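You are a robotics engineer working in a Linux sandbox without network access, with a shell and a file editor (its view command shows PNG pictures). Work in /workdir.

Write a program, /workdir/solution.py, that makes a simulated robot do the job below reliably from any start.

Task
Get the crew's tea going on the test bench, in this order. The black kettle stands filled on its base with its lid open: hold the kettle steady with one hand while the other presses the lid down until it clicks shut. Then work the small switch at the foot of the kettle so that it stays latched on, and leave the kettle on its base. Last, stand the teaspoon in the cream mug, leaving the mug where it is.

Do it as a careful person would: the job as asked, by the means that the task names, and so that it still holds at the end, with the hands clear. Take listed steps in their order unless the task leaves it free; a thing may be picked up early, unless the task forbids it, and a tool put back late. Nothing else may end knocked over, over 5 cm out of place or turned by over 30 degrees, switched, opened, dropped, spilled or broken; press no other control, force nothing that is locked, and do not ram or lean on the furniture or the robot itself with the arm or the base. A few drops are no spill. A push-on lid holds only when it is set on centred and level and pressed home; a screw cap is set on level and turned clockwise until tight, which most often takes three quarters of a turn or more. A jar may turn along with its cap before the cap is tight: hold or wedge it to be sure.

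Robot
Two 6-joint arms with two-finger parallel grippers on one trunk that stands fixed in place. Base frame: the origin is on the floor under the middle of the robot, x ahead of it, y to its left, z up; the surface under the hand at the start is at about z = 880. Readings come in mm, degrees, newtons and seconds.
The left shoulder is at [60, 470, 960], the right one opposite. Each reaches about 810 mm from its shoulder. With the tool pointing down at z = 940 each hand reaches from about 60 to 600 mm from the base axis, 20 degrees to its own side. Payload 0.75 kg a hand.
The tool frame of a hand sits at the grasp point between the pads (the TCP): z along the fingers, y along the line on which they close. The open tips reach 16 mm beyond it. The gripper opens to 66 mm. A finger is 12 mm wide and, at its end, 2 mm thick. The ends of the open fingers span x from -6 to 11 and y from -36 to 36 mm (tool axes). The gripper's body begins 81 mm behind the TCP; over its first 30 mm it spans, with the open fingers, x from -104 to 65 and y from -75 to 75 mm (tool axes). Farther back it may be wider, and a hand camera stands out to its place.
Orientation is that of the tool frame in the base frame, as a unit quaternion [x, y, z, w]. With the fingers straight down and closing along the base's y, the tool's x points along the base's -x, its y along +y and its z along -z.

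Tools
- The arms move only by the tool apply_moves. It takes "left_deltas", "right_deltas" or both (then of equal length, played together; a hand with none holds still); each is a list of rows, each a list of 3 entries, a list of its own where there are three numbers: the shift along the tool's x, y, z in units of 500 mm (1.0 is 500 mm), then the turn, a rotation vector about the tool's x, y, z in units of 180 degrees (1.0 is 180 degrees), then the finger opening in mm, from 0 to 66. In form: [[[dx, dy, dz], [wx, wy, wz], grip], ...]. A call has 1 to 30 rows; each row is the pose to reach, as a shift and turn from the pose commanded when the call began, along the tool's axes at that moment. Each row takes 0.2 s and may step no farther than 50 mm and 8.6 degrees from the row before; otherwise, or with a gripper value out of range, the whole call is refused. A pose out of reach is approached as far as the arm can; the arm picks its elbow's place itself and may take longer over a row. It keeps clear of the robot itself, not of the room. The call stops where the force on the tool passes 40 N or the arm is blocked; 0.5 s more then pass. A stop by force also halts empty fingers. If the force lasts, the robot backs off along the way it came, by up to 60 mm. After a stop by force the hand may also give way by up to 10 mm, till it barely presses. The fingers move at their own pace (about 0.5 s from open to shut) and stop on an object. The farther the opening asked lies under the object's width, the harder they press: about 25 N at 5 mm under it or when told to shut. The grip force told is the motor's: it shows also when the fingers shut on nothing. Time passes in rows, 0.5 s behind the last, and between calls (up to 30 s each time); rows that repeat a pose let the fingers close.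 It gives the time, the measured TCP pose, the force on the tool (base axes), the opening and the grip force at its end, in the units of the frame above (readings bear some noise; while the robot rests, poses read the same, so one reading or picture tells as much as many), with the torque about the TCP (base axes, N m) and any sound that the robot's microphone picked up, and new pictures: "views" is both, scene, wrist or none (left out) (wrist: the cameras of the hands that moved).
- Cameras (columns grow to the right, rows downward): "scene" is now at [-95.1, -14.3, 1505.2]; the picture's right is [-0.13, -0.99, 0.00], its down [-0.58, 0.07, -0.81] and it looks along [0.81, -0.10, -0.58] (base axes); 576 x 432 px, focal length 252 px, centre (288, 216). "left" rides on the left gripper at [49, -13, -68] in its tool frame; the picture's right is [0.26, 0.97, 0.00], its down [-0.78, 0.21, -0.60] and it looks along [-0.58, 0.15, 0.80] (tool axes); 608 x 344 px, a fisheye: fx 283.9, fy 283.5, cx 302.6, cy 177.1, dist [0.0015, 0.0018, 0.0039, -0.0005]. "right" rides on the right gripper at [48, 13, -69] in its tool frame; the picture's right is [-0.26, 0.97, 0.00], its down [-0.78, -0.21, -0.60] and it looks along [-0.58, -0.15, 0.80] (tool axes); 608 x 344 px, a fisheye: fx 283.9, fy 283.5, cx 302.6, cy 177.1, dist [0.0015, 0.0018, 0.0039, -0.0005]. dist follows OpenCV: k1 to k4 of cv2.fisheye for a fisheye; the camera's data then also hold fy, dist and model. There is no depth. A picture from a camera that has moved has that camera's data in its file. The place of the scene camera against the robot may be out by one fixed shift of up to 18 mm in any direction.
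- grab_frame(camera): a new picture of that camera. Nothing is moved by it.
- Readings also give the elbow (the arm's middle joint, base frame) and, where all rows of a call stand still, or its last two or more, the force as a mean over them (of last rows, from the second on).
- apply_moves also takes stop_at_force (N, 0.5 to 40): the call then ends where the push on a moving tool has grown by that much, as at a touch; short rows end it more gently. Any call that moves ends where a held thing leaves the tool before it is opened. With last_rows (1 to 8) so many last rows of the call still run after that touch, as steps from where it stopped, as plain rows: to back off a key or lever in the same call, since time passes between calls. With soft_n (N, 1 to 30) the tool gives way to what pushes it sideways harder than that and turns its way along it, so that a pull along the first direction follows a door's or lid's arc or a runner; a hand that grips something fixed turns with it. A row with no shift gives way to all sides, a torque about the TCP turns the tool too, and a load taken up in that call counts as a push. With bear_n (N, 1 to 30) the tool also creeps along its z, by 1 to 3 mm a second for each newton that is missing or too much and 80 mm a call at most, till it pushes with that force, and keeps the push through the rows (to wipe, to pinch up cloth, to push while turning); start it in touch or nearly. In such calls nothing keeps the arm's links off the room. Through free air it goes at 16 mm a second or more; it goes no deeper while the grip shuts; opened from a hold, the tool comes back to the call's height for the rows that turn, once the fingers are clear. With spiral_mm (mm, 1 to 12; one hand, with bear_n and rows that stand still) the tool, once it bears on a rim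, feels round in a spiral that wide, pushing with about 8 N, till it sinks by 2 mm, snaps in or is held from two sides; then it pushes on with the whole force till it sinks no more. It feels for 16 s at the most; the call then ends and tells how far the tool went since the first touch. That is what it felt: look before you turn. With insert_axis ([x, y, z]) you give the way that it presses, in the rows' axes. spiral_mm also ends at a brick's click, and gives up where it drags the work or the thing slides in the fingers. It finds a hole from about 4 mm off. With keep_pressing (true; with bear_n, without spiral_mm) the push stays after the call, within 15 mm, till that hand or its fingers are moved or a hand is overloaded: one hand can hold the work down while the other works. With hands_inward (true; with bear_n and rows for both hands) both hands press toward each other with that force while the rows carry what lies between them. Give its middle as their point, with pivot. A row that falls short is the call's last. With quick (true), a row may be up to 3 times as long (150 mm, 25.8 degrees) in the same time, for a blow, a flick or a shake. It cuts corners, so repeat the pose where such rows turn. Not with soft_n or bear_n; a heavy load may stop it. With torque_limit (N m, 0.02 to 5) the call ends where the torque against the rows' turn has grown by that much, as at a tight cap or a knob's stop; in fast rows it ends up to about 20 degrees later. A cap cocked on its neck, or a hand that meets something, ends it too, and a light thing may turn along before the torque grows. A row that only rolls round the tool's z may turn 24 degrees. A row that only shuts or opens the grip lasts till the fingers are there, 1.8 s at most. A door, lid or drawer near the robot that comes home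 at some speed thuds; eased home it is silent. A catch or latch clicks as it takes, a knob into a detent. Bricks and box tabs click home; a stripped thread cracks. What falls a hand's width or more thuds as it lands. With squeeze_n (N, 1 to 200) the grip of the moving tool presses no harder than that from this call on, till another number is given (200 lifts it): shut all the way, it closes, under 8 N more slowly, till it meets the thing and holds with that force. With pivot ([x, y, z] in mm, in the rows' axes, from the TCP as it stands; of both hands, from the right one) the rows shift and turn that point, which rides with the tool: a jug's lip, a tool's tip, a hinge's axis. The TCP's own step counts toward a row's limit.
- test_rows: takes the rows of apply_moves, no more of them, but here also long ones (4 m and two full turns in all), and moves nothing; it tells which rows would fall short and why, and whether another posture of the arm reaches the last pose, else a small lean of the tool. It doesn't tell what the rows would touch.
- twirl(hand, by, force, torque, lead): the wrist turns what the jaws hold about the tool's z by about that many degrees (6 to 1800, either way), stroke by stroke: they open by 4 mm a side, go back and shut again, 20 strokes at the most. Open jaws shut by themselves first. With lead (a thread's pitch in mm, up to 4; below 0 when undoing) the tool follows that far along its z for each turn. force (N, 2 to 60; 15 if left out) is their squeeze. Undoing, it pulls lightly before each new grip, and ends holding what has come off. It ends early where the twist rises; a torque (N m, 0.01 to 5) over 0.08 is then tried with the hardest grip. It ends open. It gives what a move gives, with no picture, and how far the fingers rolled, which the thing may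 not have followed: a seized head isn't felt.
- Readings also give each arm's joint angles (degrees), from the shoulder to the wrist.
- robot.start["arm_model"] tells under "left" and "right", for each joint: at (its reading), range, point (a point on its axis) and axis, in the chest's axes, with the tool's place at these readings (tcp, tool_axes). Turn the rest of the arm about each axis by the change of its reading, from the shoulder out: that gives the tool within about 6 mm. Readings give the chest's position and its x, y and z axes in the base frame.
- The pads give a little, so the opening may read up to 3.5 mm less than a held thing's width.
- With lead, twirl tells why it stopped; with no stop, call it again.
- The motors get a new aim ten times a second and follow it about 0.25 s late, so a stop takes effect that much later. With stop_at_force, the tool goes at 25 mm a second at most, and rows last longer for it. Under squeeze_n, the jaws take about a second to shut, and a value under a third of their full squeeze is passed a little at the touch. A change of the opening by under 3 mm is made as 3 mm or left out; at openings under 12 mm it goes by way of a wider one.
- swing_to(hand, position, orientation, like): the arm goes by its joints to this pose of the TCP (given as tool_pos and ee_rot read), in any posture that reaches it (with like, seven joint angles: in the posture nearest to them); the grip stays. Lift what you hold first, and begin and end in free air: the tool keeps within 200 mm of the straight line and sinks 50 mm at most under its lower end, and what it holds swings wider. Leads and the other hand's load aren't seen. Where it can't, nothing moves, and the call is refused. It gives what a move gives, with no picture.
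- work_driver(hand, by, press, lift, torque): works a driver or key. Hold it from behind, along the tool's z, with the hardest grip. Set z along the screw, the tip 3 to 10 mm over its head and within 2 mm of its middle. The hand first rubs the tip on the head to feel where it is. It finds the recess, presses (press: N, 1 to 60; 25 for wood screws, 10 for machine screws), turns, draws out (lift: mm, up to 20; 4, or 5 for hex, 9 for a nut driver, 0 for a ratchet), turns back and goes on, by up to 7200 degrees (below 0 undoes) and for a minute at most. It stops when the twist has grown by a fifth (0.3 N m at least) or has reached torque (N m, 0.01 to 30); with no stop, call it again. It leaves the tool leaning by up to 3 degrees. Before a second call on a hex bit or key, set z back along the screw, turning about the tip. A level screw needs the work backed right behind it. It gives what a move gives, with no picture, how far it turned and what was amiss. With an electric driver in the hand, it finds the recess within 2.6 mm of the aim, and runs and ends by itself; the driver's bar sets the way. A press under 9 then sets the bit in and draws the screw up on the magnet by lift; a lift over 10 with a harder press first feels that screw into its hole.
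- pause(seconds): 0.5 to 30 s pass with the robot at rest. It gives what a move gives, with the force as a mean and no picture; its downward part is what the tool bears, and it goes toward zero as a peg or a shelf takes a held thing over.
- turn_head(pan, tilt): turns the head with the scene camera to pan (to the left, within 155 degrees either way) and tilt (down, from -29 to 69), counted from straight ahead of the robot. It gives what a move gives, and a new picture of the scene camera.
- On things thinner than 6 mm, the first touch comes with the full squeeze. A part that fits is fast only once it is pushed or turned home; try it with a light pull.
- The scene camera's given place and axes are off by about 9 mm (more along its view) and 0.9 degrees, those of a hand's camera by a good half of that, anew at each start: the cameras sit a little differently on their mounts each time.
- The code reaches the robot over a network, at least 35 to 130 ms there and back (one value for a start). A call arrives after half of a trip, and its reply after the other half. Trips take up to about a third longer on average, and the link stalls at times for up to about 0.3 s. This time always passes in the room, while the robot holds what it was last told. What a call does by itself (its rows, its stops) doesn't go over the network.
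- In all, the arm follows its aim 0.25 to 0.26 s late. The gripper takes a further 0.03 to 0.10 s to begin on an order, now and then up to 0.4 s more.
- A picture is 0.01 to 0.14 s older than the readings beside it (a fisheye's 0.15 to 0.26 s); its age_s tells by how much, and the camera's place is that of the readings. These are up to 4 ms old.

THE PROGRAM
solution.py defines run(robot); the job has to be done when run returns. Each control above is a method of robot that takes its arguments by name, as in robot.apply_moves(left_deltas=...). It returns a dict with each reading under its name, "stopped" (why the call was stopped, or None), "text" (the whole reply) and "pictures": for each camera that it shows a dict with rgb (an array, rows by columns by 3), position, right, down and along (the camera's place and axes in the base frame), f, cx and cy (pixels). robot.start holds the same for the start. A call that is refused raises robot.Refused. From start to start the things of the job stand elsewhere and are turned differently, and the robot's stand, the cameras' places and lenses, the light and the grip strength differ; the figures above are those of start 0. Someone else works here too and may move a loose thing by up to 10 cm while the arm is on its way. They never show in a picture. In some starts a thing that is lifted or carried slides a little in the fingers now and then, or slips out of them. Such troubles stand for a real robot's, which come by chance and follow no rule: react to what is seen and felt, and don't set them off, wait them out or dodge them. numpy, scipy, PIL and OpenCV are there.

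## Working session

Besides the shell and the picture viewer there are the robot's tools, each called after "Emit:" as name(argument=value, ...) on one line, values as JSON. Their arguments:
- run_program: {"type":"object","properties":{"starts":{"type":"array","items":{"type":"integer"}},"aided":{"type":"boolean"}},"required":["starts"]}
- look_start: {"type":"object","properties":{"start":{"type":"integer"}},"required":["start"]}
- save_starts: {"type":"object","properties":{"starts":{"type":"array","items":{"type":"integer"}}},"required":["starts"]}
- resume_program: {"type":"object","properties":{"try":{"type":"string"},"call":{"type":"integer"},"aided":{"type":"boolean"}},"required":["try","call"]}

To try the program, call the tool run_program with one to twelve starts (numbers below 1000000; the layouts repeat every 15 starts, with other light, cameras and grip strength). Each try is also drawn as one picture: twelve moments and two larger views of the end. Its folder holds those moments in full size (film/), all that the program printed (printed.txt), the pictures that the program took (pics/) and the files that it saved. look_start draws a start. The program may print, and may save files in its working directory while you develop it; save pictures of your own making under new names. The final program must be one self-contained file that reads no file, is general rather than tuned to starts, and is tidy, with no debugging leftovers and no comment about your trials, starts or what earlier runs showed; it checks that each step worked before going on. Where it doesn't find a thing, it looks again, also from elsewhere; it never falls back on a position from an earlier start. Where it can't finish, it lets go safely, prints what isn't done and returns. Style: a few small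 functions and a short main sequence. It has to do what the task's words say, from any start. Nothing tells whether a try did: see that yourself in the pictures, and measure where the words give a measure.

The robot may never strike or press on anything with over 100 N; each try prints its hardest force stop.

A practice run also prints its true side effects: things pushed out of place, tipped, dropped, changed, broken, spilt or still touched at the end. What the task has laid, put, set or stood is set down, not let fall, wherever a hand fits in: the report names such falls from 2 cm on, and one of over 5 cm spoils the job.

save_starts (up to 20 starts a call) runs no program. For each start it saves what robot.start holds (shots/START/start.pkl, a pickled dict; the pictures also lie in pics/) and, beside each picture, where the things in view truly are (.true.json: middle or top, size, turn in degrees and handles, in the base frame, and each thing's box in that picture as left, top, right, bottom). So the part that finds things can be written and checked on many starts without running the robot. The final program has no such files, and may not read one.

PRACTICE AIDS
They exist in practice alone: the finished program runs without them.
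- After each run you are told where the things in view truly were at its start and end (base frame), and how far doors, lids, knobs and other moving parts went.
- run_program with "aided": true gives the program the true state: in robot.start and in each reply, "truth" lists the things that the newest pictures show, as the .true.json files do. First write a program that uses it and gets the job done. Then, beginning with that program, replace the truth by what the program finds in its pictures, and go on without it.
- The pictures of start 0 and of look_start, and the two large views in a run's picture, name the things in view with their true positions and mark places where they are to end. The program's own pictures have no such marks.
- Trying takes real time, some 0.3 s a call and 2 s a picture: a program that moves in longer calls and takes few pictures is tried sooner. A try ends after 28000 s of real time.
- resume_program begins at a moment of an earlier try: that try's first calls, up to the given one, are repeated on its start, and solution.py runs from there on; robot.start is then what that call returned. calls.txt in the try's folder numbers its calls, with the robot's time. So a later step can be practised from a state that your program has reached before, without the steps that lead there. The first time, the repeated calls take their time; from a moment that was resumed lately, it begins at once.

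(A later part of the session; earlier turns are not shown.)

View /tmp/m.png

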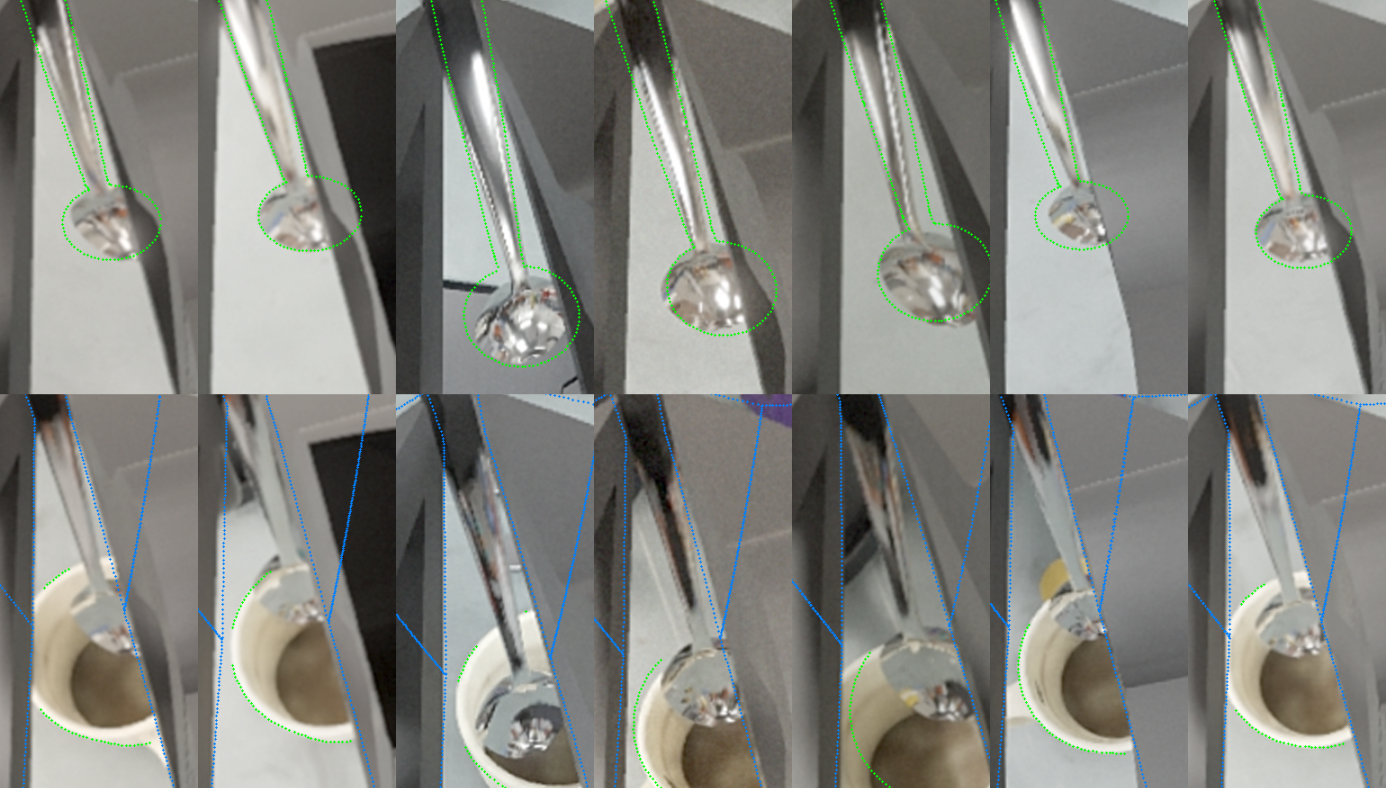

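```bash
cd /workdir; ls; ls src dev; wc -l src/*.py; cat dev/build.sh; cat src/a_geo.py src/b_shapes.py
```

```text
__pycache__
dev
pics
runs
shots
solution.py
src
start0
summ.py
dev:
build.sh
du.py
dv.py
e1.py
e2.py
e3.py
e4.py
fing.pkl
fing.py
fr.py
geo.py
hooks.py
kfit.pkl
kin.py
kinlib.py
kmodel.py
kviews.pkl
lib0.py
mont.py
nn.sh
o1.py
o2.py
r1.py
t1.py
t10.py
t11.py
t12.py
t13.py
t14.py
t15.py
t16.py
t17.py
t18.py
t19.py
t2.py
t20.py
t3.py
t4.py
t5.py
t6.py
t7.py
t8.py
t9.py
tmp.py
vis.py

src:
a_geo.py
b_shapes.py
c_vis.py
d_find.py
e_arm.py
f_kettle.py
g_spoon.py
z_main.py
   80 src/a_geo.py
   42 src/b_shapes.py
  134 src/c_vis.py
  105 src/d_find.py
  146 src/e_arm.py
   97 src/f_kettle.py
  158 src/g_spoon.py
   27 src/z_main.py
  789 total
#!/bin/bash
# build.sh [final|peek|...]
cd /workdir
if [ "$1" = final ]; then cat src/*.py | grep -v '#dbg' > solution.py
else cat src/*.py dev/hooks.py > solution.py; [ "$1" = peek ] && echo "PEEK = True" >> solution.py; fi
python3 -m py_compile solution.py && wc -l solution.py
"""Shut the kettle's lid, switch the kettle on and stand the teaspoon in the mug.

Units are mm and degrees; poses are 4x4 matrices in the base frame. The fingers lie some way from
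where the motors read them, so each thing is measured again by the hand's own camera as it nears.
"""
import cv2
import numpy as np
from scipy.ndimage import map_coordinates, maximum_filter
from scipy.optimize import least_squares
from scipy.spatial.transform import Rotation as Rot

BENCH = 880.0
UP = np.array([0.0, 0.0, 1.0])


class Trouble(Exception):
    """A step could not be carried out."""


# ---------------------------------------------------------------- geometry

def unit(v):
    return v / (np.linalg.norm(v, axis=-1, keepdims=True) + 1e-12)


def frame(position=(0, 0, 0), rotation=np.eye(3)):
    pose = np.eye(4)
    pose[:3, :3], pose[:3, 3] = rotation, position
    return pose


def shift(x=0.0, y=0.0, z=0.0):
    return frame((x, y, z))


def turn(axis, degrees):
    return frame(rotation=Rot.from_euler(axis, degrees, degrees=True).as_matrix())


def aim(heading, dip, roll):
    """Tool pointing to `heading` and `dip` below level; at roll 0 its camera is underneath."""
    return turn("z", heading) @ turn("y", dip + 90) @ turn("z", roll)


def apply(pose, points):
    return np.asarray(points, float) @ pose[:3, :3].T + pose[:3, 3]


def heading_of(pose):
    return np.degrees(np.arctan2(pose[1, 0], pose[0, 0]))


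def levelled(pose, point=(0, 0, 0)):
    """The pose set upright about one of its own points."""
    return frame(apply(pose, point)) @ turn("z", heading_of(pose)) @ frame(-np.array(point))


def gap(a, b):
    """Distance and angle between two poses."""
    return np.linalg.norm(a[:3, 3] - b[:3, 3]), np.degrees(Rot.from_matrix(a[:3, :3].T @ b[:3, :3]).magnitude())


def between(a, b, part):
    spin = Rot.from_matrix(a[:3, :3].T @ b[:3, :3]).as_rotvec()
    return frame(a[:3, 3] + part * (b - a)[:3, 3], a[:3, :3] @ Rot.from_rotvec(part * spin).as_matrix())


def ring(radius, z, y=0.0, n=48):
    a = np.linspace(0, 2 * np.pi, n, endpoint=False)
    return np.c_[radius * np.cos(a), y + radius * np.sin(a), np.full(n, z)]


def lathe(*profile, y=0.0):
    return np.vstack([ring(radius, z, y) for radius, z in profile])


def box(xs, ys, zs):
    return np.array([[x, y, z] for x in xs for y in ys for z in zs], float)


# ---------------------------------------------------------------- shapes, as lists of convex parts

BALL = np.vstack([ring(np.cos(a), np.sin(a), n=16) for a in np.radians(range(-80, 81, 20))])

# The kettle's frame is on the bench under its axis, with the handle toward -y.
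KETTLE_BODY = [lathe((89.5, 0), (89.5, 25)), lathe((78.3, 24), (70.1, 118), (58.4, 212))]
HANDLE_LINE = [(-55, 194), (-97, 197), (-115, 190), (-123, 171), (-127, 86), (-119, 68), (-100, 60), (-68, 60)]
HANDLE_GRIP = np.array([0.0, -124.0, 160.0])
SWITCH = turn("z", 210)
SWITCH_TOP = np.array([116.0, 0.0, 41.0])
HINGE = shift(0, -62, 215)
LID_OPEN = 82.0
KNOB = np.array([0.0, 75.0, 22.5])

MUG_RADIUS, MUG_HEIGHT, MUG_FLOOR = 39.0, 95.0, 5.0
MUG = [lathe((MUG_RADIUS - 3, 0), (MUG_RADIUS, 5), (MUG_RADIUS, MUG_HEIGHT))]

# The spoon's frame is on the bench under its middle, with the bowl toward +x.
SPOON_KNOTS = [BALL * [4, half_width, 1.1] + [x, 0, z] for x, z, half_width in
               ((-66, 1.2, 4.3), (-50, 1.5, 4.2), (-15, 7.3, 3.7), (14, 10.6, 2.8), (26, 6, 2.8))]
SPOON_BOWL, SPOON_TIP = np.array([46.5, 0.0, 6.0]), np.array([70.0, 0.0, 6.0])
SPOON = [lathe((1, 0), (0.75, -4), (0.3, -6)) * [23.5, 14.7, 1] + SPOON_BOWL,
         *(np.vstack(pair) for pair in zip(SPOON_KNOTS, SPOON_KNOTS[1:]))]


def kettle_shape(lid_angle):
    spout = np.array([[0, 80.6, 212], [25, 54, 212], [-25, 54, 212], [0, 60, 170]])
    handle = [np.vstack([11 * BALL + [0, *a], 11 * BALL + [0, *b]]) for a, b in zip(HANDLE_LINE, HANDLE_LINE[1:])]
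    switch = [box([97.6, 127.3], [-12.8, 12.8], [38.8, 41.2]), box([70, 100], [-7, 7], [35, 41])]
    dome = np.minimum(lathe((58, -0.4), (58, 2.2), (46.3, 5.2), (34.7, 7.6), (5, 11.5), y=62.6), [99, 104, 99])
    skirt = np.minimum(lathe((51.4, -7), (51.4, 0.6), y=62.6), [99, 102, 99])
    lid = [apply(HINGE @ turn("x", lid_angle), part) for part in (dome, skirt, BALL * [12, 12, 5.8] + KNOB)]
    return [*KETTLE_BODY, spout, *handle, *(apply(SWITCH, part) for part in switch), *lid]


def finger_shape(opening):
    """The two fingertips, then the two finger roots, in the tool frame."""
    tip = np.array([[16.0, 48.0, -14.0], [8.4, 33.6, 16.5], [-1.2, 33.1, 15.8], [-14.9, 36.7, -24.0]])
    root = np.vstack([tip[[0, 3]], box([-26, 22], [42, 68], [-45, -70]), [[20, 66, -28]]])
    return [(part + [0, opening / 2 - 33, 0]) * [1, side, 1] for part in (tip, root) for side in (-1, 1)]
```

```bash
cd /workdir; cat src/c_vis.py src/d_find.py
```

```text
# ---------------------------------------------------------------- fitting shapes to pictures

class View:
    """A picture with its camera. `pivot` is the point about which the camera's aim may be off."""

    def __init__(self, picture, offset=(0, 0, 0), pivot=None, hiders=()):
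        self.lens = picture
        self.axes = Rot.from_matrix(np.c_[picture["right"], picture["down"], picture["along"]]).as_matrix()
        self.eye = picture["position"] + self.axes @ offset
        self.pivot = self.eye if pivot is None else pivot
        self.hiders = hiders
        self.f = picture["f"]
        self.colour = np.log(picture["rgb"].astype(np.float32) + 12)
        self.light = cv2.GaussianBlur(self.colour.max(2), (0, 0), 0.8)
        warmth = cv2.GaussianBlur(self.colour[..., 0] - self.colour[..., 2], (0, 0), 1.0)
        self.not_cream = 2 * abs(warmth - np.median(warmth) - 0.14) - self.light

    def pixels(self, rays):
        x, y, z = np.moveaxis(rays @ self.axes, -1, 0)
        lens = self.lens
        if "dist" in lens:
            r = np.hypot(x, y) + 1e-9
            t = np.arctan2(r, z)
            scale = np.where(t < 1.03, t * np.polyval([*lens["dist"][::-1], 1], t * t) / r, np.nan)
        else:
            scale = 1 / np.where(z > 0, z, np.nan)
        return lens["cx"] + self.f * x * scale, lens["cy"] + lens.get("fy", self.f) * y * scale

    def sample(self, image, rays):
        u, v = self.pixels(rays)
        return map_coordinates(image, np.nan_to_num([v, u], nan=-9), order=1, cval=np.nan)

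    def contrast(self, image, rays, normals, width):
        """How much the image rises across an outline, from `width` pixels inside to as many outside."""
        across = normals * width / self.f
        return np.nan_to_num(self.sample(image, rays + across) - self.sample(image, rays - across))

    def edges(self, image, rays, normals, reach):
        """Offset and height of the best rising edge within `reach` pixels of each outline point."""
        offsets = np.arange(-reach - 1, reach + 1.1, 0.5) / self.f
        line = self.sample(image, rays[:, None] + offsets[:, None] * normals[:, None])
        rise, offsets = line[:, 4:] - line[:, :-4], offsets[2:-2]
        seen = np.isfinite(rise[:, len(offsets) // 2])
        rise = np.nan_to_num(rise)
        best = (rise * (1 - 0.5 * (offsets / offsets[-1]) ** 2)).argmax(1)
        return offsets[best], rise[np.arange(len(best)), best], seen


def cone(rays):
    """Corner rays and outward wall normals of the cone of sight around a convex part."""
    axis = unit(unit(rays).mean(0))
    side = unit(np.cross(axis, [0.31, 0.53, 0.79]))
    flat = rays @ np.c_[side, np.cross(axis, side)] / np.maximum(rays @ axis, 1)[:, None]
    corners = rays[cv2.convexHull(flat.astype(np.float32), returnPoints=False).ravel()]
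    walls = unit(np.cross(corners, np.roll(corners, -1, 0)))
    return corners, -walls * np.sign(walls @ axis)[:, None]


def outline(view, shape, pose, step=0.015):
    """Points and outward normals along the visible silhouette of a shape."""
    cones = [cone(apply(pose, part) - view.eye) for part in shape]
    covers = [(walls, -0.001) for _, walls in cones] + [(cone(part - view.eye)[1], 0.02) for part in view.hiders]
    points, normals = [], []
    for i, (corners, walls) in enumerate(cones):
        ends = np.roll(corners, -1, 0)
        run = np.r_[0, np.cumsum(np.linalg.norm(unit(ends) - unit(corners), axis=1))]
        at = np.interp(np.arange(step / 2, run[-1], step), run, np.arange(len(run)))
        k = at.astype(int)
        rays = corners[k] + (at - k)[:, None] * (ends - corners)[k]
        free = np.ones(len(k), bool)
        for cover, margin in covers[:i] + covers[i + 1:]:
            free &= (unit(rays) @ cover.T).max(1) > margin
        points.append(view.eye + rays[free])
        normals.append(walls[k][free])
    return np.vstack(points), np.vstack(normals)


def nudged(pose, change, pivot):
    """A pose after a shift (3 numbers), a turn about its own z (1) and a tilt about the pivot (3)."""
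    tilt = frame(pivot, Rot.from_rotvec(np.radians(change[4:])).as_matrix()) @ frame(-pivot)
    return tilt @ frame(change[:3]) @ pose @ turn("z", change[3])


def refine(view, image, shape, guess, spread, change):
    """Pull the outline onto the edges near it. Gives the change, and which points in sight match."""
    for reach in (12, 8, 5, 3, 2):
        pose = nudged(guess, change, view.pivot)
        points, normals = outline(view, shape, pose)
        offsets, rise, seen = view.edges(image, unit(points - view.eye), normals, reach)
        own = apply(np.linalg.inv(pose), points)
        weight = np.clip(rise / 0.12, 0, 1) * seen

        def misfit(c):
            rays = unit(apply(nudged(guess, c, view.pivot), own) - view.eye)
            off = (np.sum(rays * normals, 1) - offsets) * view.f / max(reach / 4, 0.7)
            return np.r_[0.5 * weight * np.sign(off) * np.sqrt(np.log1p(off ** 2)), c / spread]

        change = least_squares(misfit, change, x_scale=spread, max_nfev=12).x
    return change, ((weight > 0.5) & (abs(offsets) * view.f <= 1.5))[seen]


def fit(view, image, shape, guess, spread, search=60, tries=3):
    """Pose of a shape that is dark in `image`, near a guess, and the share of its outline that matches."""
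    spread = np.array(spread, float)
    points, normals = outline(view, shape, guess, step=0.025)
    if len(points) < 12:
        return guess, 0.0
    rays, middle = unit(points - view.eye), points.mean(0) - view.eye
    side = unit(np.cross(middle, view.axes[:, 0]))
    grid = np.arange(-search, search + 1, 3) / view.f
    spins = np.stack(np.meshgrid(grid, grid), -1) @ [side, unit(np.cross(middle, side))]
    rise = view.contrast(image, rays + np.cross(spins[:, :, None], rays), normals, 4)
    score = np.clip(rise / 0.36, -0.3, 1).sum(-1)
    starts = [np.r_[np.cross(spins[peak], middle), 0, 0, 0, 0] for peak in peaks(score, tries)]
    results = [refine(view, image, shape, guess, spread, start) for start in starts]
    change, matches = max(results, key=lambda r: r[1].sum() - np.sum((r[0] / spread) ** 2))
    return nudged(guess, change, view.pivot), matches.sum() / max(len(matches), 20)


def peaks(score, count):
    tops = [tuple(at) for at in np.argwhere(score == maximum_filter(score, 5))]
    return sorted(tops, key=lambda at: -score[at])[:count]


def camera_offset(picture, tool):
    """Where a hand camera really sits, along its own axes, as told by the open fingertips."""
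    fingers = finger_shape(66)
    view = View(picture, hiders=[apply(tool, root + [0, 0, 7]) for root in fingers[2:]])
    guesses = [frame(depth * view.axes[:, 2]) @ tool for depth in (0, -6, 6, -12, 12)]
    fits = [fit(view, view.light, fingers[:2], guess, [4, 4, 4, 0.01, 0.01, 0.01, 0.01], 36, 2) for guess in guesses]
    seen, share = max(fits, key=lambda f: f[1])
    return view.axes.T @ (tool - seen)[:3, 3], share


# ---------------------------------------------------------------- finding the things

def upright_place(view, image, shape):
    """The place on the bench, within the arms' range, that best matches a round upright shape."""
    spins = Rot.from_euler("z", np.arange(-75, 75, 0.6)[:, None], degrees=True).as_matrix()
    places, scores = [], []
    for distance in range(250, 1000, 8):
        rays_to = np.array([distance, 0, BENCH - view.eye[2]])
        points, normals = outline(view, shape, frame(view.eye + rays_to))
        rise = view.contrast(image, unit(points - view.eye) @ spins.swapaxes(1, 2), normals @ spins.swapaxes(1, 2), 2)
        place = view.eye + spins @ rays_to
        within = (abs(place[:, 0] - 430) < 270) & (abs(place[:, 1]) < 600)
        places.append(place)
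        scores.append(np.clip(rise / 0.45, -1, 1).mean(1) * within)
    i, j = peaks(np.array(scores), 1)[0]
    return places[i][j]


def spot_kettle(view, lid_angle):
    shape, spread = kettle_shape(lid_angle), [15, 15, 5, 15, 0.3, 0.3, 0.3]
    place = upright_place(view, view.light, KETTLE_BODY)
    fits = [fit(view, view.light, shape, frame(place) @ turn("z", yaw), spread, 6, 1) for yaw in (0, -25, 25, -50, 50)]
    return max(fits, key=lambda f: f[1])


def spot_mug(view):
    place = upright_place(view, view.not_cream, MUG)
    return fit(view, view.not_cream, MUG, frame(place), [15, 15, 5, 0.01, 0.3, 0.3, 0.3], 3, 1)


def spoon_stencils(heading, cell):
    """Masks of the bowl, the handle and the bare bench around them, as seen from above."""
    grid = np.arange(-90, 90.1, cell)
    x, y = np.moveaxis(np.stack(np.meshgrid(grid, grid, indexing="ij"), -1) @ turn("z", heading)[:2, :2], -1, 0)

    def bowl(grow):
        return np.hypot((x - 47) / (23 + grow), y / (14.5 + grow)) < 1

    def handle(grow):
        return (abs(x + 23) < 47 + grow) & (abs(y) < 2.6 + grow)

    around = (bowl(13) | handle(13)) & ~(bowl(5) | handle(6))
    return [mask / np.float32(mask.sum()) for mask in (bowl(-1), handle(0), around)]


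def against_ground(colour, size):
    """Brightness, redness and yellowness of a picture, and their medians over patches of some size."""
    red, green, blue = np.moveaxis(colour, -1, 0)
    layers = np.nan_to_num(np.dstack([(red + green + blue) / 3 - 4, 6 * (red - green), 3 * (green - blue)]))
    return layers, (cv2.medianBlur(np.clip(layers * 64 + 128.5, 0, 255).astype(np.uint8), size) - 128.0) / 64


def not_metal(view):
    """An image in which bright metal on the bench is dark."""
    layers, ground = against_ground(cv2.GaussianBlur(view.colour, (0, 0), 0.7), 61)
    marks = abs(layers - ground)[..., 0] / 0.3 + np.maximum(layers - ground, 0)[..., 1] / 0.4
    return -0.5 * cv2.GaussianBlur(cv2.morphologyEx(np.minimum(marks, 1), cv2.MORPH_CLOSE, np.ones((3, 3))), (0, 0), 0.7)


def metal_marks(view, places):
    """For a grid of places: how much each looks like bright metal, and how much unlike bare bench."""
    colour = np.dstack([view.sample(view.colour[..., k], places - view.eye) for k in range(3)])
    seen = np.isfinite(colour[..., 0])
    layers, ground = against_ground(colour, 31)
    marks = np.clip(abs(layers - ground)[..., 0] / 0.2, 0, 1) + np.clip((layers - ground)[..., 1] / 0.3, -0.5, 1)
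    plain = seen & (layers[..., 0] > 0.3) & (cv2.blur(abs(marks), (15, 15)) < 0.4)
    bench = np.median(ground[plain], 0) if plain.any() else 9
    foreign = np.clip(np.linalg.norm(layers - bench, axis=2) / 0.3 - 1, 0, 1)
    return np.float32(marks / 2 * seen), np.float32(np.maximum(foreign, 0.5 * ~seen))


def spot_spoon(view, middle=(430, 0), half=(290, 620), cell=2.0):
    """The spoon's pose (x toward its bowl) within a rectangle on the bench, and how well it matches."""
    xs, ys = (np.arange(m - h, m + h, cell) for m, h in zip(middle, half))
    places = np.stack(np.meshgrid(xs, ys, [BENCH + 7], indexing="ij"), -1)[:, :, 0]
    marks, foreign = metal_marks(view, places)
    best = (frame(), -1.0)
    for heading in range(0, 360, 4):
        masks = spoon_stencils(heading, cell)
        bowl, handle, around = (cv2.filter2D(a, -1, b) for a, b in zip((marks, marks, abs(marks) + foreign), masks))
        score = (np.minimum(bowl, 2.5 * handle) + np.minimum(bowl, handle)) / 2 - around
        at = np.unravel_index(score.argmax(), score.shape)
        if score[at] > best[1]:
            best = (frame(places[at] - 7 * UP) @ turn("z", heading), score[at])
    return best


def head_view(robot, pan=-8, tilt=46):
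    return View(robot.turn_head(pan=pan, tilt=tilt)["pictures"]["scene"])


def survey(robot, name, spot, enough):
    """Find a thing with the head camera, turning the head until it shows."""
    for way in ((), (-30, 52), (20, 52), (-8, 64), (-45, 40), (40, 40)):
        pose, match = spot(head_view(robot, *way))
        note("survey", name, pose[:3, 3], round(heading_of(pose)), round(float(match), 2))  #dbg
        if match >= enough:
            return shift(*pose[:2, 3], BENCH) @ turn("z", heading_of(pose))
    raise Trouble(f"the {name} was not found")


def find_kettle(robot, lid_angle):
    return survey(robot, "kettle", lambda view: spot_kettle(view, lid_angle), 0.7)
```

```bash
cd /workdir; cat src/e_arm.py src/f_kettle.py
```

```text
# ---------------------------------------------------------------- the arms

JOINTS = [0, 1, 3, 4, 5, 6]  # the readings that belong to real joints
FRICTION = np.array([0.1, 0.8, 0.45, 0.15, 0.2, 0.15])  # degrees by which each joint trails its command
SAG = np.array([0.0, -0.9, -0.15, 0.0, 0.0, 0.0])  # degrees that make up for the arm's weight
RISE = np.array([0.0, -10.0, -4.0, 0.0, 14.0, 0.0])  # degrees that lift the hand
OPEN = 66.0


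def arched(begin, end):
    """A path in joint angles that rises on its way."""
    height = min(1.0, abs(end - begin).max() / 40)
    return list(np.linspace(begin, end, 12) + height * np.outer(np.sin(np.linspace(0, np.pi, 12)), RISE))[1:]


class Arm:
    """One arm with its gripper and camera."""

    def __init__(self, robot, side):
        self.robot, self.side = robot, side
        model = robot.start["arm_model"][side]
        chest = frame(robot.start["chest position"], np.transpose(robot.start["chest axes"]))
        self.zero, self.limits = (np.array(model[key])[JOINTS] for key in ("at", "range"))
        self.points = apply(chest, model["point"])[JOINTS]
        self.axes = unit(np.array(model["axis"]) @ chest[:3, :3].T)[JOINTS]
        self.tool = chest @ frame(model["tcp"], Rot.from_matrix(np.transpose(model["tool_axes"])).as_matrix())
        self.way, self.opening, self.clicks = np.zeros(6), OPEN, 0
        self.load = None  # the pose of a carried thing in the tool frame
        self.read(robot.start)
        self.home = self.joints
        self.camera, share = camera_offset(robot.start["pictures"][side], self.pose)
        note(side, "camera", self.camera, share)  #dbg

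    def read(self, reply):
        side = self.side
        self.pose = frame(reply[side + "_tool_pos"], Rot.from_quat(reply[side + "_ee_rot"]).as_matrix())
        self.joints = self.nearest(self.pose, np.array(reply[side + "_joint angles"])[JOINTS], 0)[0]
        self.width, self.stopped = reply[side + "_grip_width"], reply.get("stopped")
        self.clicks += "click" in str(reply.get("heard"))
        if self.width < 1.5:
            self.load = None
        logreply(self, reply)  #dbg

    def chain(self, joints):
        """Tool pose, and a point and an axis for each joint."""
        spins = Rot.from_rotvec(self.axes * np.radians(joints - self.zero)[:, None]).as_matrix()
        link, points, axes = frame(), [], []
        for point, axis, spin in zip(self.points, self.axes, spins):
            points.append(apply(link, point))
            axes.append(link[:3, :3] @ axis)
            link = link @ frame(point - spin @ point, spin)
        return link @ self.tool, np.array(points), np.array(axes)

    def nearest(self, pose, joints, margin):
        """Joint angles near the given ones that come closest to a pose, and what they miss it by."""
        for _ in range(40):
            now, points, axes = self.chain(joints)
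            miss = np.r_[(pose - now)[:3, 3], 200 * Rot.from_matrix(pose[:3, :3] @ now[:3, :3].T).as_rotvec()]
            if np.linalg.norm(miss) < 0.1:
                break
            rates = np.c_[np.cross(axes, now[:3, 3] - points), 200 * axes]
            step = np.degrees(np.linalg.solve(rates @ rates.T + 100 * np.eye(6), rates @ miss))
            joints = np.clip(joints + step / max(1, abs(step).max() / 25), *(self.limits + [margin, -margin]).T)
        return joints, np.linalg.norm(miss)

    def solve(self, poses, joints, margin=2.5):
        """Joint angles for one pose after the other, as far as they are within reach."""
        path = []
        for pose in poses:
            joints, miss = self.nearest(pose, joints, margin)
            if miss > 1.5:
                break
            path.append(joints)
        return path

    def follow(self, path, pace=35.0):
        """Run through joint positions at `pace` mm a row, leading each joint by its friction."""
        aims = [self.joints + SAG + FRICTION * self.way]
        for last, joints in zip([self.joints, *path], path):
            self.way = np.clip(self.way + (joints - last) / 0.1, -1, 1)
            begin, end = aims[-1], joints + SAG + FRICTION * self.way
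            probes = [self.chain(angles)[0] for angles in np.linspace(begin, end, 5)]
            distance, angle = 4 * np.max([gap(a, b) for a, b in zip(probes, probes[1:])], 0)
            count = int(max(distance / pace, angle / 6, abs(end - begin).max() / 9)) + 1
            aims += list(np.linspace(begin, end, count + 1)[1:])
        poses = [self.chain(joints)[0] for joints in aims + aims[-1:]]
        for i in range(0, len(poses) - 1, 30):
            self.send([np.linalg.inv(poses[i]) @ pose for pose in poses[i + 1:i + 31]])

    def send(self, steps, **options):
        rows = [[(step[:3, 3] / 500).round(6).tolist(),
                 (Rot.from_matrix(step[:3, :3]).as_rotvec() / np.pi).round(6).tolist(), self.opening] for step in steps]
        self.read(self.robot.apply_moves(**{self.side + "_deltas": rows}, **options))
        if self.stopped:
            self.way = np.zeros(6)
            raise Trouble(f"the {self.side} hand was stopped: {self.stopped}")

    def move(self, *poses, pace=35.0, fully=True):
        """Move in straight lines; if not `fully`, only as far as the arm reaches."""
        line = []
        for begin, end in zip([self.pose, *poses], poses):
            distance, angle = gap(begin, end)
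            count = int(max(distance / (0.7 * pace), angle / 4)) + 1
            line += [between(begin, end, (i + 1) / count) for i in range(count)]
        path = self.solve(line, self.joints, margin=1)
        if fully and len(path) < len(line):
            raise Trouble(f"the {self.side} hand cannot reach a pose it needs")
        self.follow(path, pace)
        notemove(self, poses[-1])  #dbg

    def reach(self, pose, pace=35.0, within=2.0):
        """Move to a pose through free air, and correct what the soft joints leave over."""
        for _ in range(4):
            self.move(pose, pace=pace)
            if gap(self.pose, pose)[0] < within:
                break

    def press(self, poses, done):
        """Go down through poses till `done`, given how far the hand is held up, says so."""
        for pose in poses:
            self.move(pose, pace=5)
            if done((self.pose - pose)[2, 3]):
                return pose
        return None

    def grip(self, opening, squeeze=200):
        self.opening = opening
        self.send([frame()], squeeze_n=squeeze)
        return self.width

    def look(self):
        picture = self.robot.grab_frame(camera=self.side)["pictures"][self.side]
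        fingers = [apply(self.pose, part) for part in finger_shape(self.width)]
        return View(picture, self.camera, self.pose[:3, 3], fingers)

    def withdraw(self):
        """Let go of all but a carried thing, back away, rise and go home."""
        if abs(self.joints - self.home).max() < 5:
            return
        if self.load is None:
            self.grip(OPEN)
            self.move(self.pose @ shift(z=-100), pace=20, fully=False)
        self.move(shift(z=max(0, BENCH + 270 - self.pose[2, 3])) @ self.pose, fully=False)
        self.follow(arched(self.joints, self.home))


# ---------------------------------------------------------------- the kettle

FIRST_LOOK = [20, 20, 15, 3, 3, 3, 3]  # how far off a guess may be: shift, heading, tilt of the hand
NEXT_LOOK = [6, 6, 6, 1.5, 1.5, 1.5, 1.5]


def measure_kettle(arm, guess, station, lid_angle, spread):
    """Go to a station given in the kettle's frame, and measure the kettle from there."""
    arm.reach(guess @ station, within=8)
    view = arm.look()
    kettle, match = fit(view, view.light, kettle_shape(lid_angle), guess, spread, search=3 * spread[0])
    notefit(arm, view, kettle_shape(lid_angle), guess, kettle, match)  #dbg
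    if match < 0.5:
        raise Trouble(f"the {arm.side} hand's camera does not show the kettle where it should be")
    return kettle


def hold_kettle(arm, kettle):
    grip = frame(HANDLE_GRIP) @ aim(90, 40, 180)
    arm.move(shift(30, 120, 40) @ frame(arm.pose[:3, 3]) @ aim(40, 60, 100))
    kettle = measure_kettle(arm, kettle, grip @ shift(z=-150), LID_OPEN, FIRST_LOOK)
    kettle = measure_kettle(arm, kettle, grip @ shift(z=-55), LID_OPEN, NEXT_LOOK)
    arm.reach(kettle @ grip, pace=12)
    if not 15 < arm.grip(0) < 32:
        raise Trouble("the kettle's handle is not between the fingers")


def on_knob(lid_angle, slant):
    """The tool's pose on the lid's knob, in the kettle's frame.

    `slant` is its angle to the open lid. The less that is, the farther out the fingers keep to clear the lid.
    """
    swivel, dip = np.interp(lid_angle, [30, LID_OPEN], [0, 12]), np.interp(lid_angle, [0, 45], [28, slant])
    return HINGE @ turn("x", lid_angle) @ frame(KNOB + (3 - slant / 5) * UP) @ aim(swivel, dip, 0) @ shift(-3.5, 0, -8)


def take_knob(arm, kettle):
    """Grip the open lid's knob lightly. Gives the kettle as this hand finds it, and the slant of the grip."""
    station = shift(-130, 25) @ on_knob(LID_OPEN, 0)
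    arm.follow([arm.nearest(kettle @ shift(-30, 45, 40) @ station, arm.home + [80, 20, 0, -80, -20, 0], 3)[0]])
    kettle = measure_kettle(arm, kettle, station, LID_OPEN, FIRST_LOOK)
    slant = next((slant for slant in (10, 8, 6, 4, 2, 0) if arm.solve([kettle @ shift(6, -4) @ on_knob(LID_OPEN, slant)], arm.joints)), -2)
    note("slant", slant)  #dbg
    kettle = measure_kettle(arm, kettle, shift(-45) @ on_knob(LID_OPEN, slant), LID_OPEN, NEXT_LOOK)
    arm.grip(50)
    arm.reach(kettle @ on_knob(LID_OPEN, slant), pace=10, within=3)
    peek(arm, 'at knob')  #dbg
    arm.grip(0, squeeze=6)
    peek(arm, "gripped")  #dbg
    return kettle, slant


def shut_lid(robot, left, right):
    """The right hand holds the handle while the left one leads the lid down and presses it home."""
    if left.clicks + right.clicks:
        return
    kettle = find_kettle(robot, LID_OPEN)
    hold_kettle(right, kettle)
    kettle, slant = take_knob(left, kettle)
    left.move(*(kettle @ on_knob(angle, slant) for angle in range(76, 21, -6)), pace=12)
    left.press([kettle @ on_knob(angle, slant) for angle in range(16, -25, -4)], lambda lag: lag > (2 if left.clicks else 15))
    peek(left, "pressed")  #dbg
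    left.grip(50)
    left.move(shift(z=40) @ left.pose, fully=False)
    if not left.clicks:
        raise Trouble("the lid did not click")


def lamp_lit(view, kettle):
    """Whether the switch glows blue."""
    blue = cv2.GaussianBlur(view.colour[..., 2] - view.colour[..., 0], (0, 0), 2.5)
    paddle = apply(kettle @ SWITCH, SWITCH_TOP + box(range(-20, 7), range(-12, 13), [-4]))
    note("lamp", float(np.nanmax(view.sample(blue, paddle - view.eye)) - np.median(blue)))  #dbg
    return (view.sample(blue, paddle - view.eye) > np.median(blue) + 0.15).any()


def switch_on(robot, arm):
    """Press the switch down with the shut fingers till it clicks, and see that its lamp stays lit."""
    kettle = find_kettle(robot, 0)
    on_switch = SWITCH @ frame(SWITCH_TOP) @ aim(180, 55, 90) @ shift(-3.5, 0, -16)
    near = shift(z=8) @ on_switch @ shift(z=-45)
    arm.move(kettle @ shift(-130, -200, 240) @ aim(60, 50, 130))
    kettle = measure_kettle(arm, kettle, on_switch @ shift(z=-130), 0, FIRST_LOOK)
    kettle = measure_kettle(arm, kettle, near, 0, NEXT_LOOK)
    if not lamp_lit(arm.look(), kettle):
        arm.grip(0)
        arm.reach(shift(z=22) @ kettle @ on_switch, pace=12, within=8)
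        before = arm.clicks
        arm.press([shift(z=z) @ kettle @ on_switch for z in range(8, -25, -4)], lambda lag: arm.clicks > before or lag > 10)
        arm.move(shift(z=22) @ kettle @ on_switch, kettle @ near)
        arm.grip(OPEN)
    peek(arm, "after switch")  #dbg
    if not lamp_lit(arm.look(), kettle):
        raise Trouble("the switch's lamp is not lit")
    arm.move(kettle @ shift(-130, -200, 240) @ aim(60, 50, 100))
```

```bash
cd /workdir; cat src/g_spoon.py src/z_main.py; cat dev/hooks.py; cat dev/t20.py; cat dev/nn.sh
```

```text
# ---------------------------------------------------------------- the spoon

PINCH_AT = np.array([-40.0, 0.0, 0.0])  # where the fingertips meet the bench, in the spoon's frame
LIFT = 140.0
OVER_MUG = shift(z=MUG_HEIGHT + 30)
MUG_STATION = shift(-85, 0, 235) @ aim(0, 55, 180)  # from here the mug shows above the fingers
HAND = np.vstack([box([-5, 10], [-16, 16], [16]), box([-25, 22], [-48, 0, 48], [-40]),
                  box([-104, -60, -20, 20, 65], [-75, -25, 25, 75], [-81, -115]), ring(50, -160, n=8), ring(50, -215, n=8)])


def clearance(points, kettle, mug):
    """Least distance of points from the kettle and from the mug, whichever way its handle stands."""
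    posts = [(kettle, 90, 30), (kettle, 75, 245), (kettle @ shift(y=-100), 38, 210), (kettle @ SWITCH @ shift(112), 20, 45),
             (mug, MUG_RADIUS, MUG_HEIGHT), (mug, 72, 80)]
    return min(np.maximum(np.linalg.norm(points[:, :2] - foot[:2, 3], axis=1) - radius, points[:, 2] - BENCH - height).min()
               for foot, radius, height in posts)


def crowding(arm, path, points, kettle, mug):
    """A cost that grows as the forearm, or points that ride with the tool, come near the kettle or the mug."""
    cost = 0
    for joints in path:
        pose, hinges, _ = arm.chain(joints)
        forearm = np.linspace(hinges[2], apply(pose, [0, 0, -200]), 6) - 60 * UP
        cost += max(0, 35 - clearance(np.vstack([apply(pose, points), forearm]), kettle, mug)) ** 2 / 6
    return cost


def pinch(lean, skew):
    """The tool's pose at the spoon's handle, in the spoon's frame, with the fingertips on the bench."""
    return frame(PINCH_AT) @ aim(skew, 90 - lean, 0) @ shift(-8.5, 0, -16)


def standing(heading, load):
    """The tool's pose, in the mug's frame, that stands the spoon on the mug's floor."""
    spoon = turn("z", heading + 180) @ shift(8, 0, MUG_FLOOR) @ turn("y", 78) @ frame(-SPOON_TIP)
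    return spoon @ np.linalg.inv(load)


def plan_pinch(arm, spoon, kettle, mug):
    """The best way to take the spoon, and the joint angles above it."""
    plans = []
    for lean in (10, 20, 0, 30):
        for skew, roll in ((0, 100), (0, -100), (14, 100), (-14, -100), (14, -100), (-14, 100)):
            pose = spoon @ pinch(lean, skew)
            poses = [pose @ shift(z=-150), pose @ shift(z=-60), pose, shift(z=LIFT) @ pose]
            path = arm.solve(poses, arm.home + [45, 30, 0, 0, -30, roll], margin=8)
            if len(path) == len(poses) and min(joints[4] for joints in path) > 12:
                plans.append((crowding(arm, path, HAND, kettle, mug) + abs(lean - 10) + 5 * abs(skew), pinch(lean, skew), path[0]))
                note("", lean, skew, roll, round(plans[-1][0]), loud=False)  #dbg
    if not plans:
        raise Trouble("the spoon lies out of reach")
    return min(plans, key=lambda plan: plan[0])[1:]


def plan_standing(arm, kettle, mug):
    """The best heading for standing the spoon in the mug, and the joint angles from which to see the mug."""
    plans, points = [], np.vstack([HAND, apply(arm.load, SPOON_TIP)])
    for heading in range(-30, 151, 15):
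        pose = mug @ standing(heading, arm.load)
        poses = [mug @ turn("z", heading) @ MUG_STATION, OVER_MUG @ pose, pose]
        for roll in (130, -130):
            path = arm.solve(poses, arm.home + [30, 30, 0, 0.4 * roll, -50, roll], margin=8)
            if len(path) == len(poses) and min(joints[4] for joints in path) > 20:
                cost = crowding(arm, path, HAND[10:], kettle, mug)
                cost += crowding(arm, arched(arm.joints, path[0]), points, kettle, mug)
                plans.append((cost + abs(path[0] - arm.joints).sum() / 10 + abs(heading - 75) / 3, heading, path[0]))
    if not plans:
        raise Trouble("the mug stands out of reach")
    note("standing plans", sorted((round(p[0]), p[1]) for p in plans)[:4])  #dbg
    return min(plans, key=lambda plan: plan[0])[1:]


def measure_spoon(arm, guess):
    """The lying spoon's pose by the hand's camera; its length in the picture tells how far away it is."""
    view = arm.look()
    rough, match = spot_spoon(view, guess[:2, 3], (150, 150))
    if match < 0.35:
        raise Trouble("the hand's camera does not show the spoon where it should be")
    image, sight = not_metal(view), unit(apply(rough, SPOON_BOWL) - view.eye)
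    fits = [fit(view, image, SPOON, frame(depth * sight) @ rough, [10, 10, 10, 4, 3, 3, 3], 24, 1) for depth in (0, -12, 12, -24, 24)]
    notefit(arm, view, SPOON, guess, *max(fits, key=lambda f: f[1]))  #dbg
    note("  rough", float(match), apply(rough, PINCH_AT), apply(max(fits, key=lambda f: f[1])[0], PINCH_AT))  #dbg
    return levelled(max(fits, key=lambda f: f[1])[0], PINCH_AT)


def measure_mug(arm, guess):
    view = arm.look()
    mug, match = fit(view, view.not_cream, MUG, guess, [20, 20, 15, 0.01, 2, 2, 2])
    notefit(arm, view, MUG, guess, mug, match)  #dbg
    if match < 0.6:
        raise Trouble("the hand's camera does not show the mug where it should be")
    return mug


def touch_bench(arm, pose):
    """Lower the fingertips onto the bench, which is about at `pose`, and take the weight off them."""
    pressed = arm.press([shift(z=z) @ pose for z in range(0, -50, -8)], lambda lag: lag > 5)
    if pressed is None:
        raise Trouble("the bench was not felt")
    arm.send([np.linalg.inv(pressed) @ arm.pose] * 2)
    notemove(arm, pose)  #dbg


def take_spoon(robot, arm, kettle, mug):
    spoon = survey(robot, "spoon", spot_spoon, 0.5)
    for _ in range(3):
        grasp, above = plan_pinch(arm, spoon, kettle, mug)
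        arm.follow(arched(arm.joints, above))
        planned, spoon = spoon, measure_spoon(arm, spoon)
        if gap(planned, spoon)[0] < 45 and gap(planned, spoon)[1] < 15:
            break
    arm.reach(spoon @ grasp @ shift(z=-55), within=8)
    spoon = measure_spoon(arm, spoon)
    arm.grip(34)
    arm.reach(shift(z=20) @ spoon @ grasp, within=8)
    touch_bench(arm, spoon @ grasp)
    peek(arm, "touched")  #dbg
    if not 3 < arm.grip(0) < 15:
        raise Trouble("the spoon is not between the fingers")
    arm.load, arm.taken_from = np.linalg.inv(grasp), arm.pose
    peek(arm, "pinched")  #dbg
    arm.move(shift(z=30) @ arm.pose, pace=10)
    peek(arm, "raised")  #dbg
    arm.move(shift(z=LIFT - 30) @ arm.pose)
    peek(arm, "lifted")  #dbg


def check_load(arm):
    if arm.load is None:
        raise Trouble("the spoon has slipped from the fingers")


def stand_spoon(robot, arm):
    kettle, mug = find_kettle(robot, 0), survey(robot, "mug", spot_mug, 0.75)
    if arm.load is None:
        take_spoon(robot, arm, kettle, mug)
    check_load(arm)
    heading, joints = plan_standing(arm, kettle, mug)
    arm.follow(arched(arm.joints, joints))
    mug = measure_mug(arm, mug)
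    arm.reach(levelled(mug) @ turn("z", heading) @ MUG_STATION, within=8)
    mug = levelled(measure_mug(arm, levelled(mug)), MUG_HEIGHT * UP)
    peek(arm, "sighted")  #dbg
    check_load(arm)
    pose = mug @ standing(heading, arm.load)
    arm.reach(OVER_MUG @ pose, within=4)
    peek(arm, "over mug")  #dbg
    arm.move(pose, pace=12)
    peek(arm, "in mug")  #dbg
    arm.grip(30)
    arm.load = None
    peek(arm, "released")  #dbg
    arm.move(shift(z=40) @ arm.pose @ shift(z=-70), pace=15)
    arm.grip(OPEN)
    peek(arm, "end")  #dbg


# ---------------------------------------------------------------- the job

def attempt(robot, arms, step):
    """Run a step, afresh if it goes wrong, and leave the arms at home. Tells whether it worked."""
    for _ in range(5):
        try:
            step()
            return True
        except (Trouble, robot.Refused) as trouble:
            print(trouble)
            note("TROUBLE", trouble)  #dbg
        finally:
            for arm in arms:
                arm.withdraw()
    return False


def run(robot):
    left, right = Arm(robot, "left"), Arm(robot, "right")
    steps = {"shutting the lid": lambda: shut_lid(robot, left, right),
             "switching the kettle on": lambda: switch_on(robot, right),
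             "standing the spoon in the mug": lambda: stand_spoon(robot, right)}
    for name in list(steps):
        if not attempt(robot, (left, right), steps[name]):
            print("Not done:", ", ".join(steps))
            return
        del steps[name]


import pickle, traceback
np.set_printoptions(precision=1, suppress=True, linewidth=200)
LOG, NOTES, FITS = [], [], [0]
VERBOSE = False
def note(*a, loud=True):
    s = " ".join(f"{x:.2f}" if isinstance(x, float) else str(x) for x in a)
    NOTES.append(s)
    if loud and VERBOSE: print(s)
def logreply(arm, r):
    LOG.append({k: v for k, v in r.items() if k not in ("pictures", "text", "arm_model")})
    arm.last = r
    if r.get("heard") or r.get("stopped"): note("  !!", arm.side, r.get("clock"), r.get("heard"), r.get("stopped"))
def notemove(arm, pose):
    note("   mv", arm.side[0], "t", arm.last.get("clock"), arm.pose[:3, 3], "err", (arm.pose - pose)[:3, 3], round(gap(arm.pose, pose)[1], 1), "f", np.array(arm.last[arm.side + "_contact_force"]), "w", arm.width, "q", arm.joints.round(0), loud=False)
def draw(view, shape, pose, im=None, col=(0, 255, 0)):
    if im is None: im = ((view.lens["rgb"][:, :, ::-1] / 255.) ** .65 * 255).astype("uint8")
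    u, v = view.pixels(outline(view, shape, pose)[0] - view.eye)
    for a, b in zip(u, v):
        if np.isfinite(a): cv2.circle(im, (int(a + .5), int(b + .5)), 1, col, -1)
    return im
def notefit(arm, view, shape, guess, pose, match):
    FITS[0] += 1
    tilt = np.degrees(Rot.from_matrix(pose[:3, :3]).as_rotvec())
    note("fit", FITS[0], arm.side[0], pose[:3, 3], tilt, "moved at tcp", apply(pose @ np.linalg.inv(guess), view.pivot) - view.pivot, round(match, 2))
    cv2.imwrite(f"fit{FITS[0]:02d}.jpg", draw(view, shape, pose))
    LOG.append(dict(fit=FITS[0], lens=view.lens, camera=arm.camera, tool=arm.pose, width=arm.width, guess=guess, pose=pose))
def peek(arm, tag, cams=None):
    if not PEEK: return
    for cam in cams or [arm.side]:
        r = arm.robot.grab_frame(camera=cam)
        cv2.imwrite(f"peek{len(NOTES):03d}_{cam}.jpg", ((r["pictures"][cam]["rgb"][:, :, ::-1] / 255.) ** .65 * 255).astype("uint8"))
    LOG.append(dict(peek=tag, lens=r["pictures"][cam], camera=arm.camera, tool=arm.pose, width=arm.width, load=arm.load, truth=r.get("truth")))
    note("peek", len(NOTES), tag, "w", arm.width, " ".join(f"{t['name'][-5:]}:{t['now']}" if "now" in t else f"{t['name'][-5:]}:{np.array(t['centre'],int)}/{t.get('yaw')}/{t.get('tilt')}" for t in r.get("truth", []) if t["name"] in ("kettle", "kettle lid", "kettle switch", "teaspoon", "mug")))
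PEEK = False
_send = Arm.send
_run = run
def run(robot):
    try: _run(robot)
    except Exception: note(traceback.format_exc()); print(traceback.format_exc()[-600:])
    open("notes.txt", "w").write("\n".join(NOTES) + "\n"); pickle.dump(LOG, open("log.pkl", "wb"))
from t19 import *
def bowl_search(view,tool,load):
    speckle=np.minimum(abs(cv2.Laplacian(cv2.GaussianBlur(view.colour[...,1],(0,0),1.0),cv2.CV_32F))/0.04,1)
    side=np.sign((np.linalg.inv(tool@load)@[*view.eye,1])[1])
    inside=SPOON_BOWL+box([-16,-8,0,8,16],[-9*side,-6*side,-3*side,0],[0])
    outside=np.vstack([SPOON_BOWL+box([36,42,48],[-9*side,-5*side,0],[0]), SPOON_BOWL+box([-36,-42],[-9*side],[0])])
    res=[]
    for pitch in range(-15,31):
        for yaw in (-4,-2,0,2,4):
            l=load@frame(PINCH_AT)@turn('y',pitch)@turn('z',yaw)@frame(-PINCH_AT)
            a,b=(np.nan_to_num(view.sample(speckle,apply(tool@l,p)-view.eye)).mean() for p in (inside,outside))
            res.append((a-b,pitch,yaw,l))
    return res,speckle
if __name__=='__main__':
  ims=[];ims2=[]
  for run in ['014_start3']+[f'015_start{s}' for s in (16,22,23,19,27,17)]:
    P=peeks(run); v,e=P['sighted']; res,sp=bowl_search(v,e['tool'],e['load']); b=max(res,key=lambda r:r[0])
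    print(run,round(b[0],2),b[1:3],'far',round(max(r[0] for r in res if abs(r[1]-b[1])>9),2),end=' ')
    v.hiders=[]; im=show(v,SPOON,e['tool']@b[3],sc=2); ims.append(np.hstack([im[250:,560:780]]))
    v,e=P['over mug']; g=levelled(e['lastfit']['pose'],95*UP); v.hiders=v.hiders+[apply(e['tool']@b[3],p) for p in SPOON]
    m,sh=fit(v,v.not_cream,MUG,g,[10,10,6,.01,1,1,1],search=18)
    tip=apply(e['tool']@b[3],SPOON_TIP); 
    t=e['T']['teaspoon']; a,ti=np.radians([t['yaw'],t['tilt']]); ttip=np.array(t['centre'])+70*np.array([np.cos(a)*np.cos(ti),np.sin(a)*np.cos(ti),-np.sin(ti)])-mugc(e['T']['mug'])
    print('mug',round(sh,2),'old',apply(np.linalg.inv(g),apply(e['tool']@e['load'],SPOON_TIP)),'load',apply(np.linalg.inv(g),tip),'both',apply(np.linalg.inv(m),tip),'true',ttip)
    im=show(v,MUG,m,sc=2); hid=v.hiders; v.hiders=[]
    for h in hid[:4]: im=show(v,[h],frame(),sc=2,im=im,col=(255,128,0))
    ims2.append(im[250:,560:780])
  mont(ims+ims2,7,sc=.9)
#!/bin/bash
# short notes of runs
for r in "$@"; do echo "== $r"; grep -v "^   mv\|^ [0-9-]\|^survey\|camera\|rough" /workdir/runs/$r/notes.txt | sed 's/moved at tcp/d/; s/ettle:/k/; s/e lid:/L/; s/witch:/S/; s/  */ /g' | cut -c1-${W:-130}; done
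```

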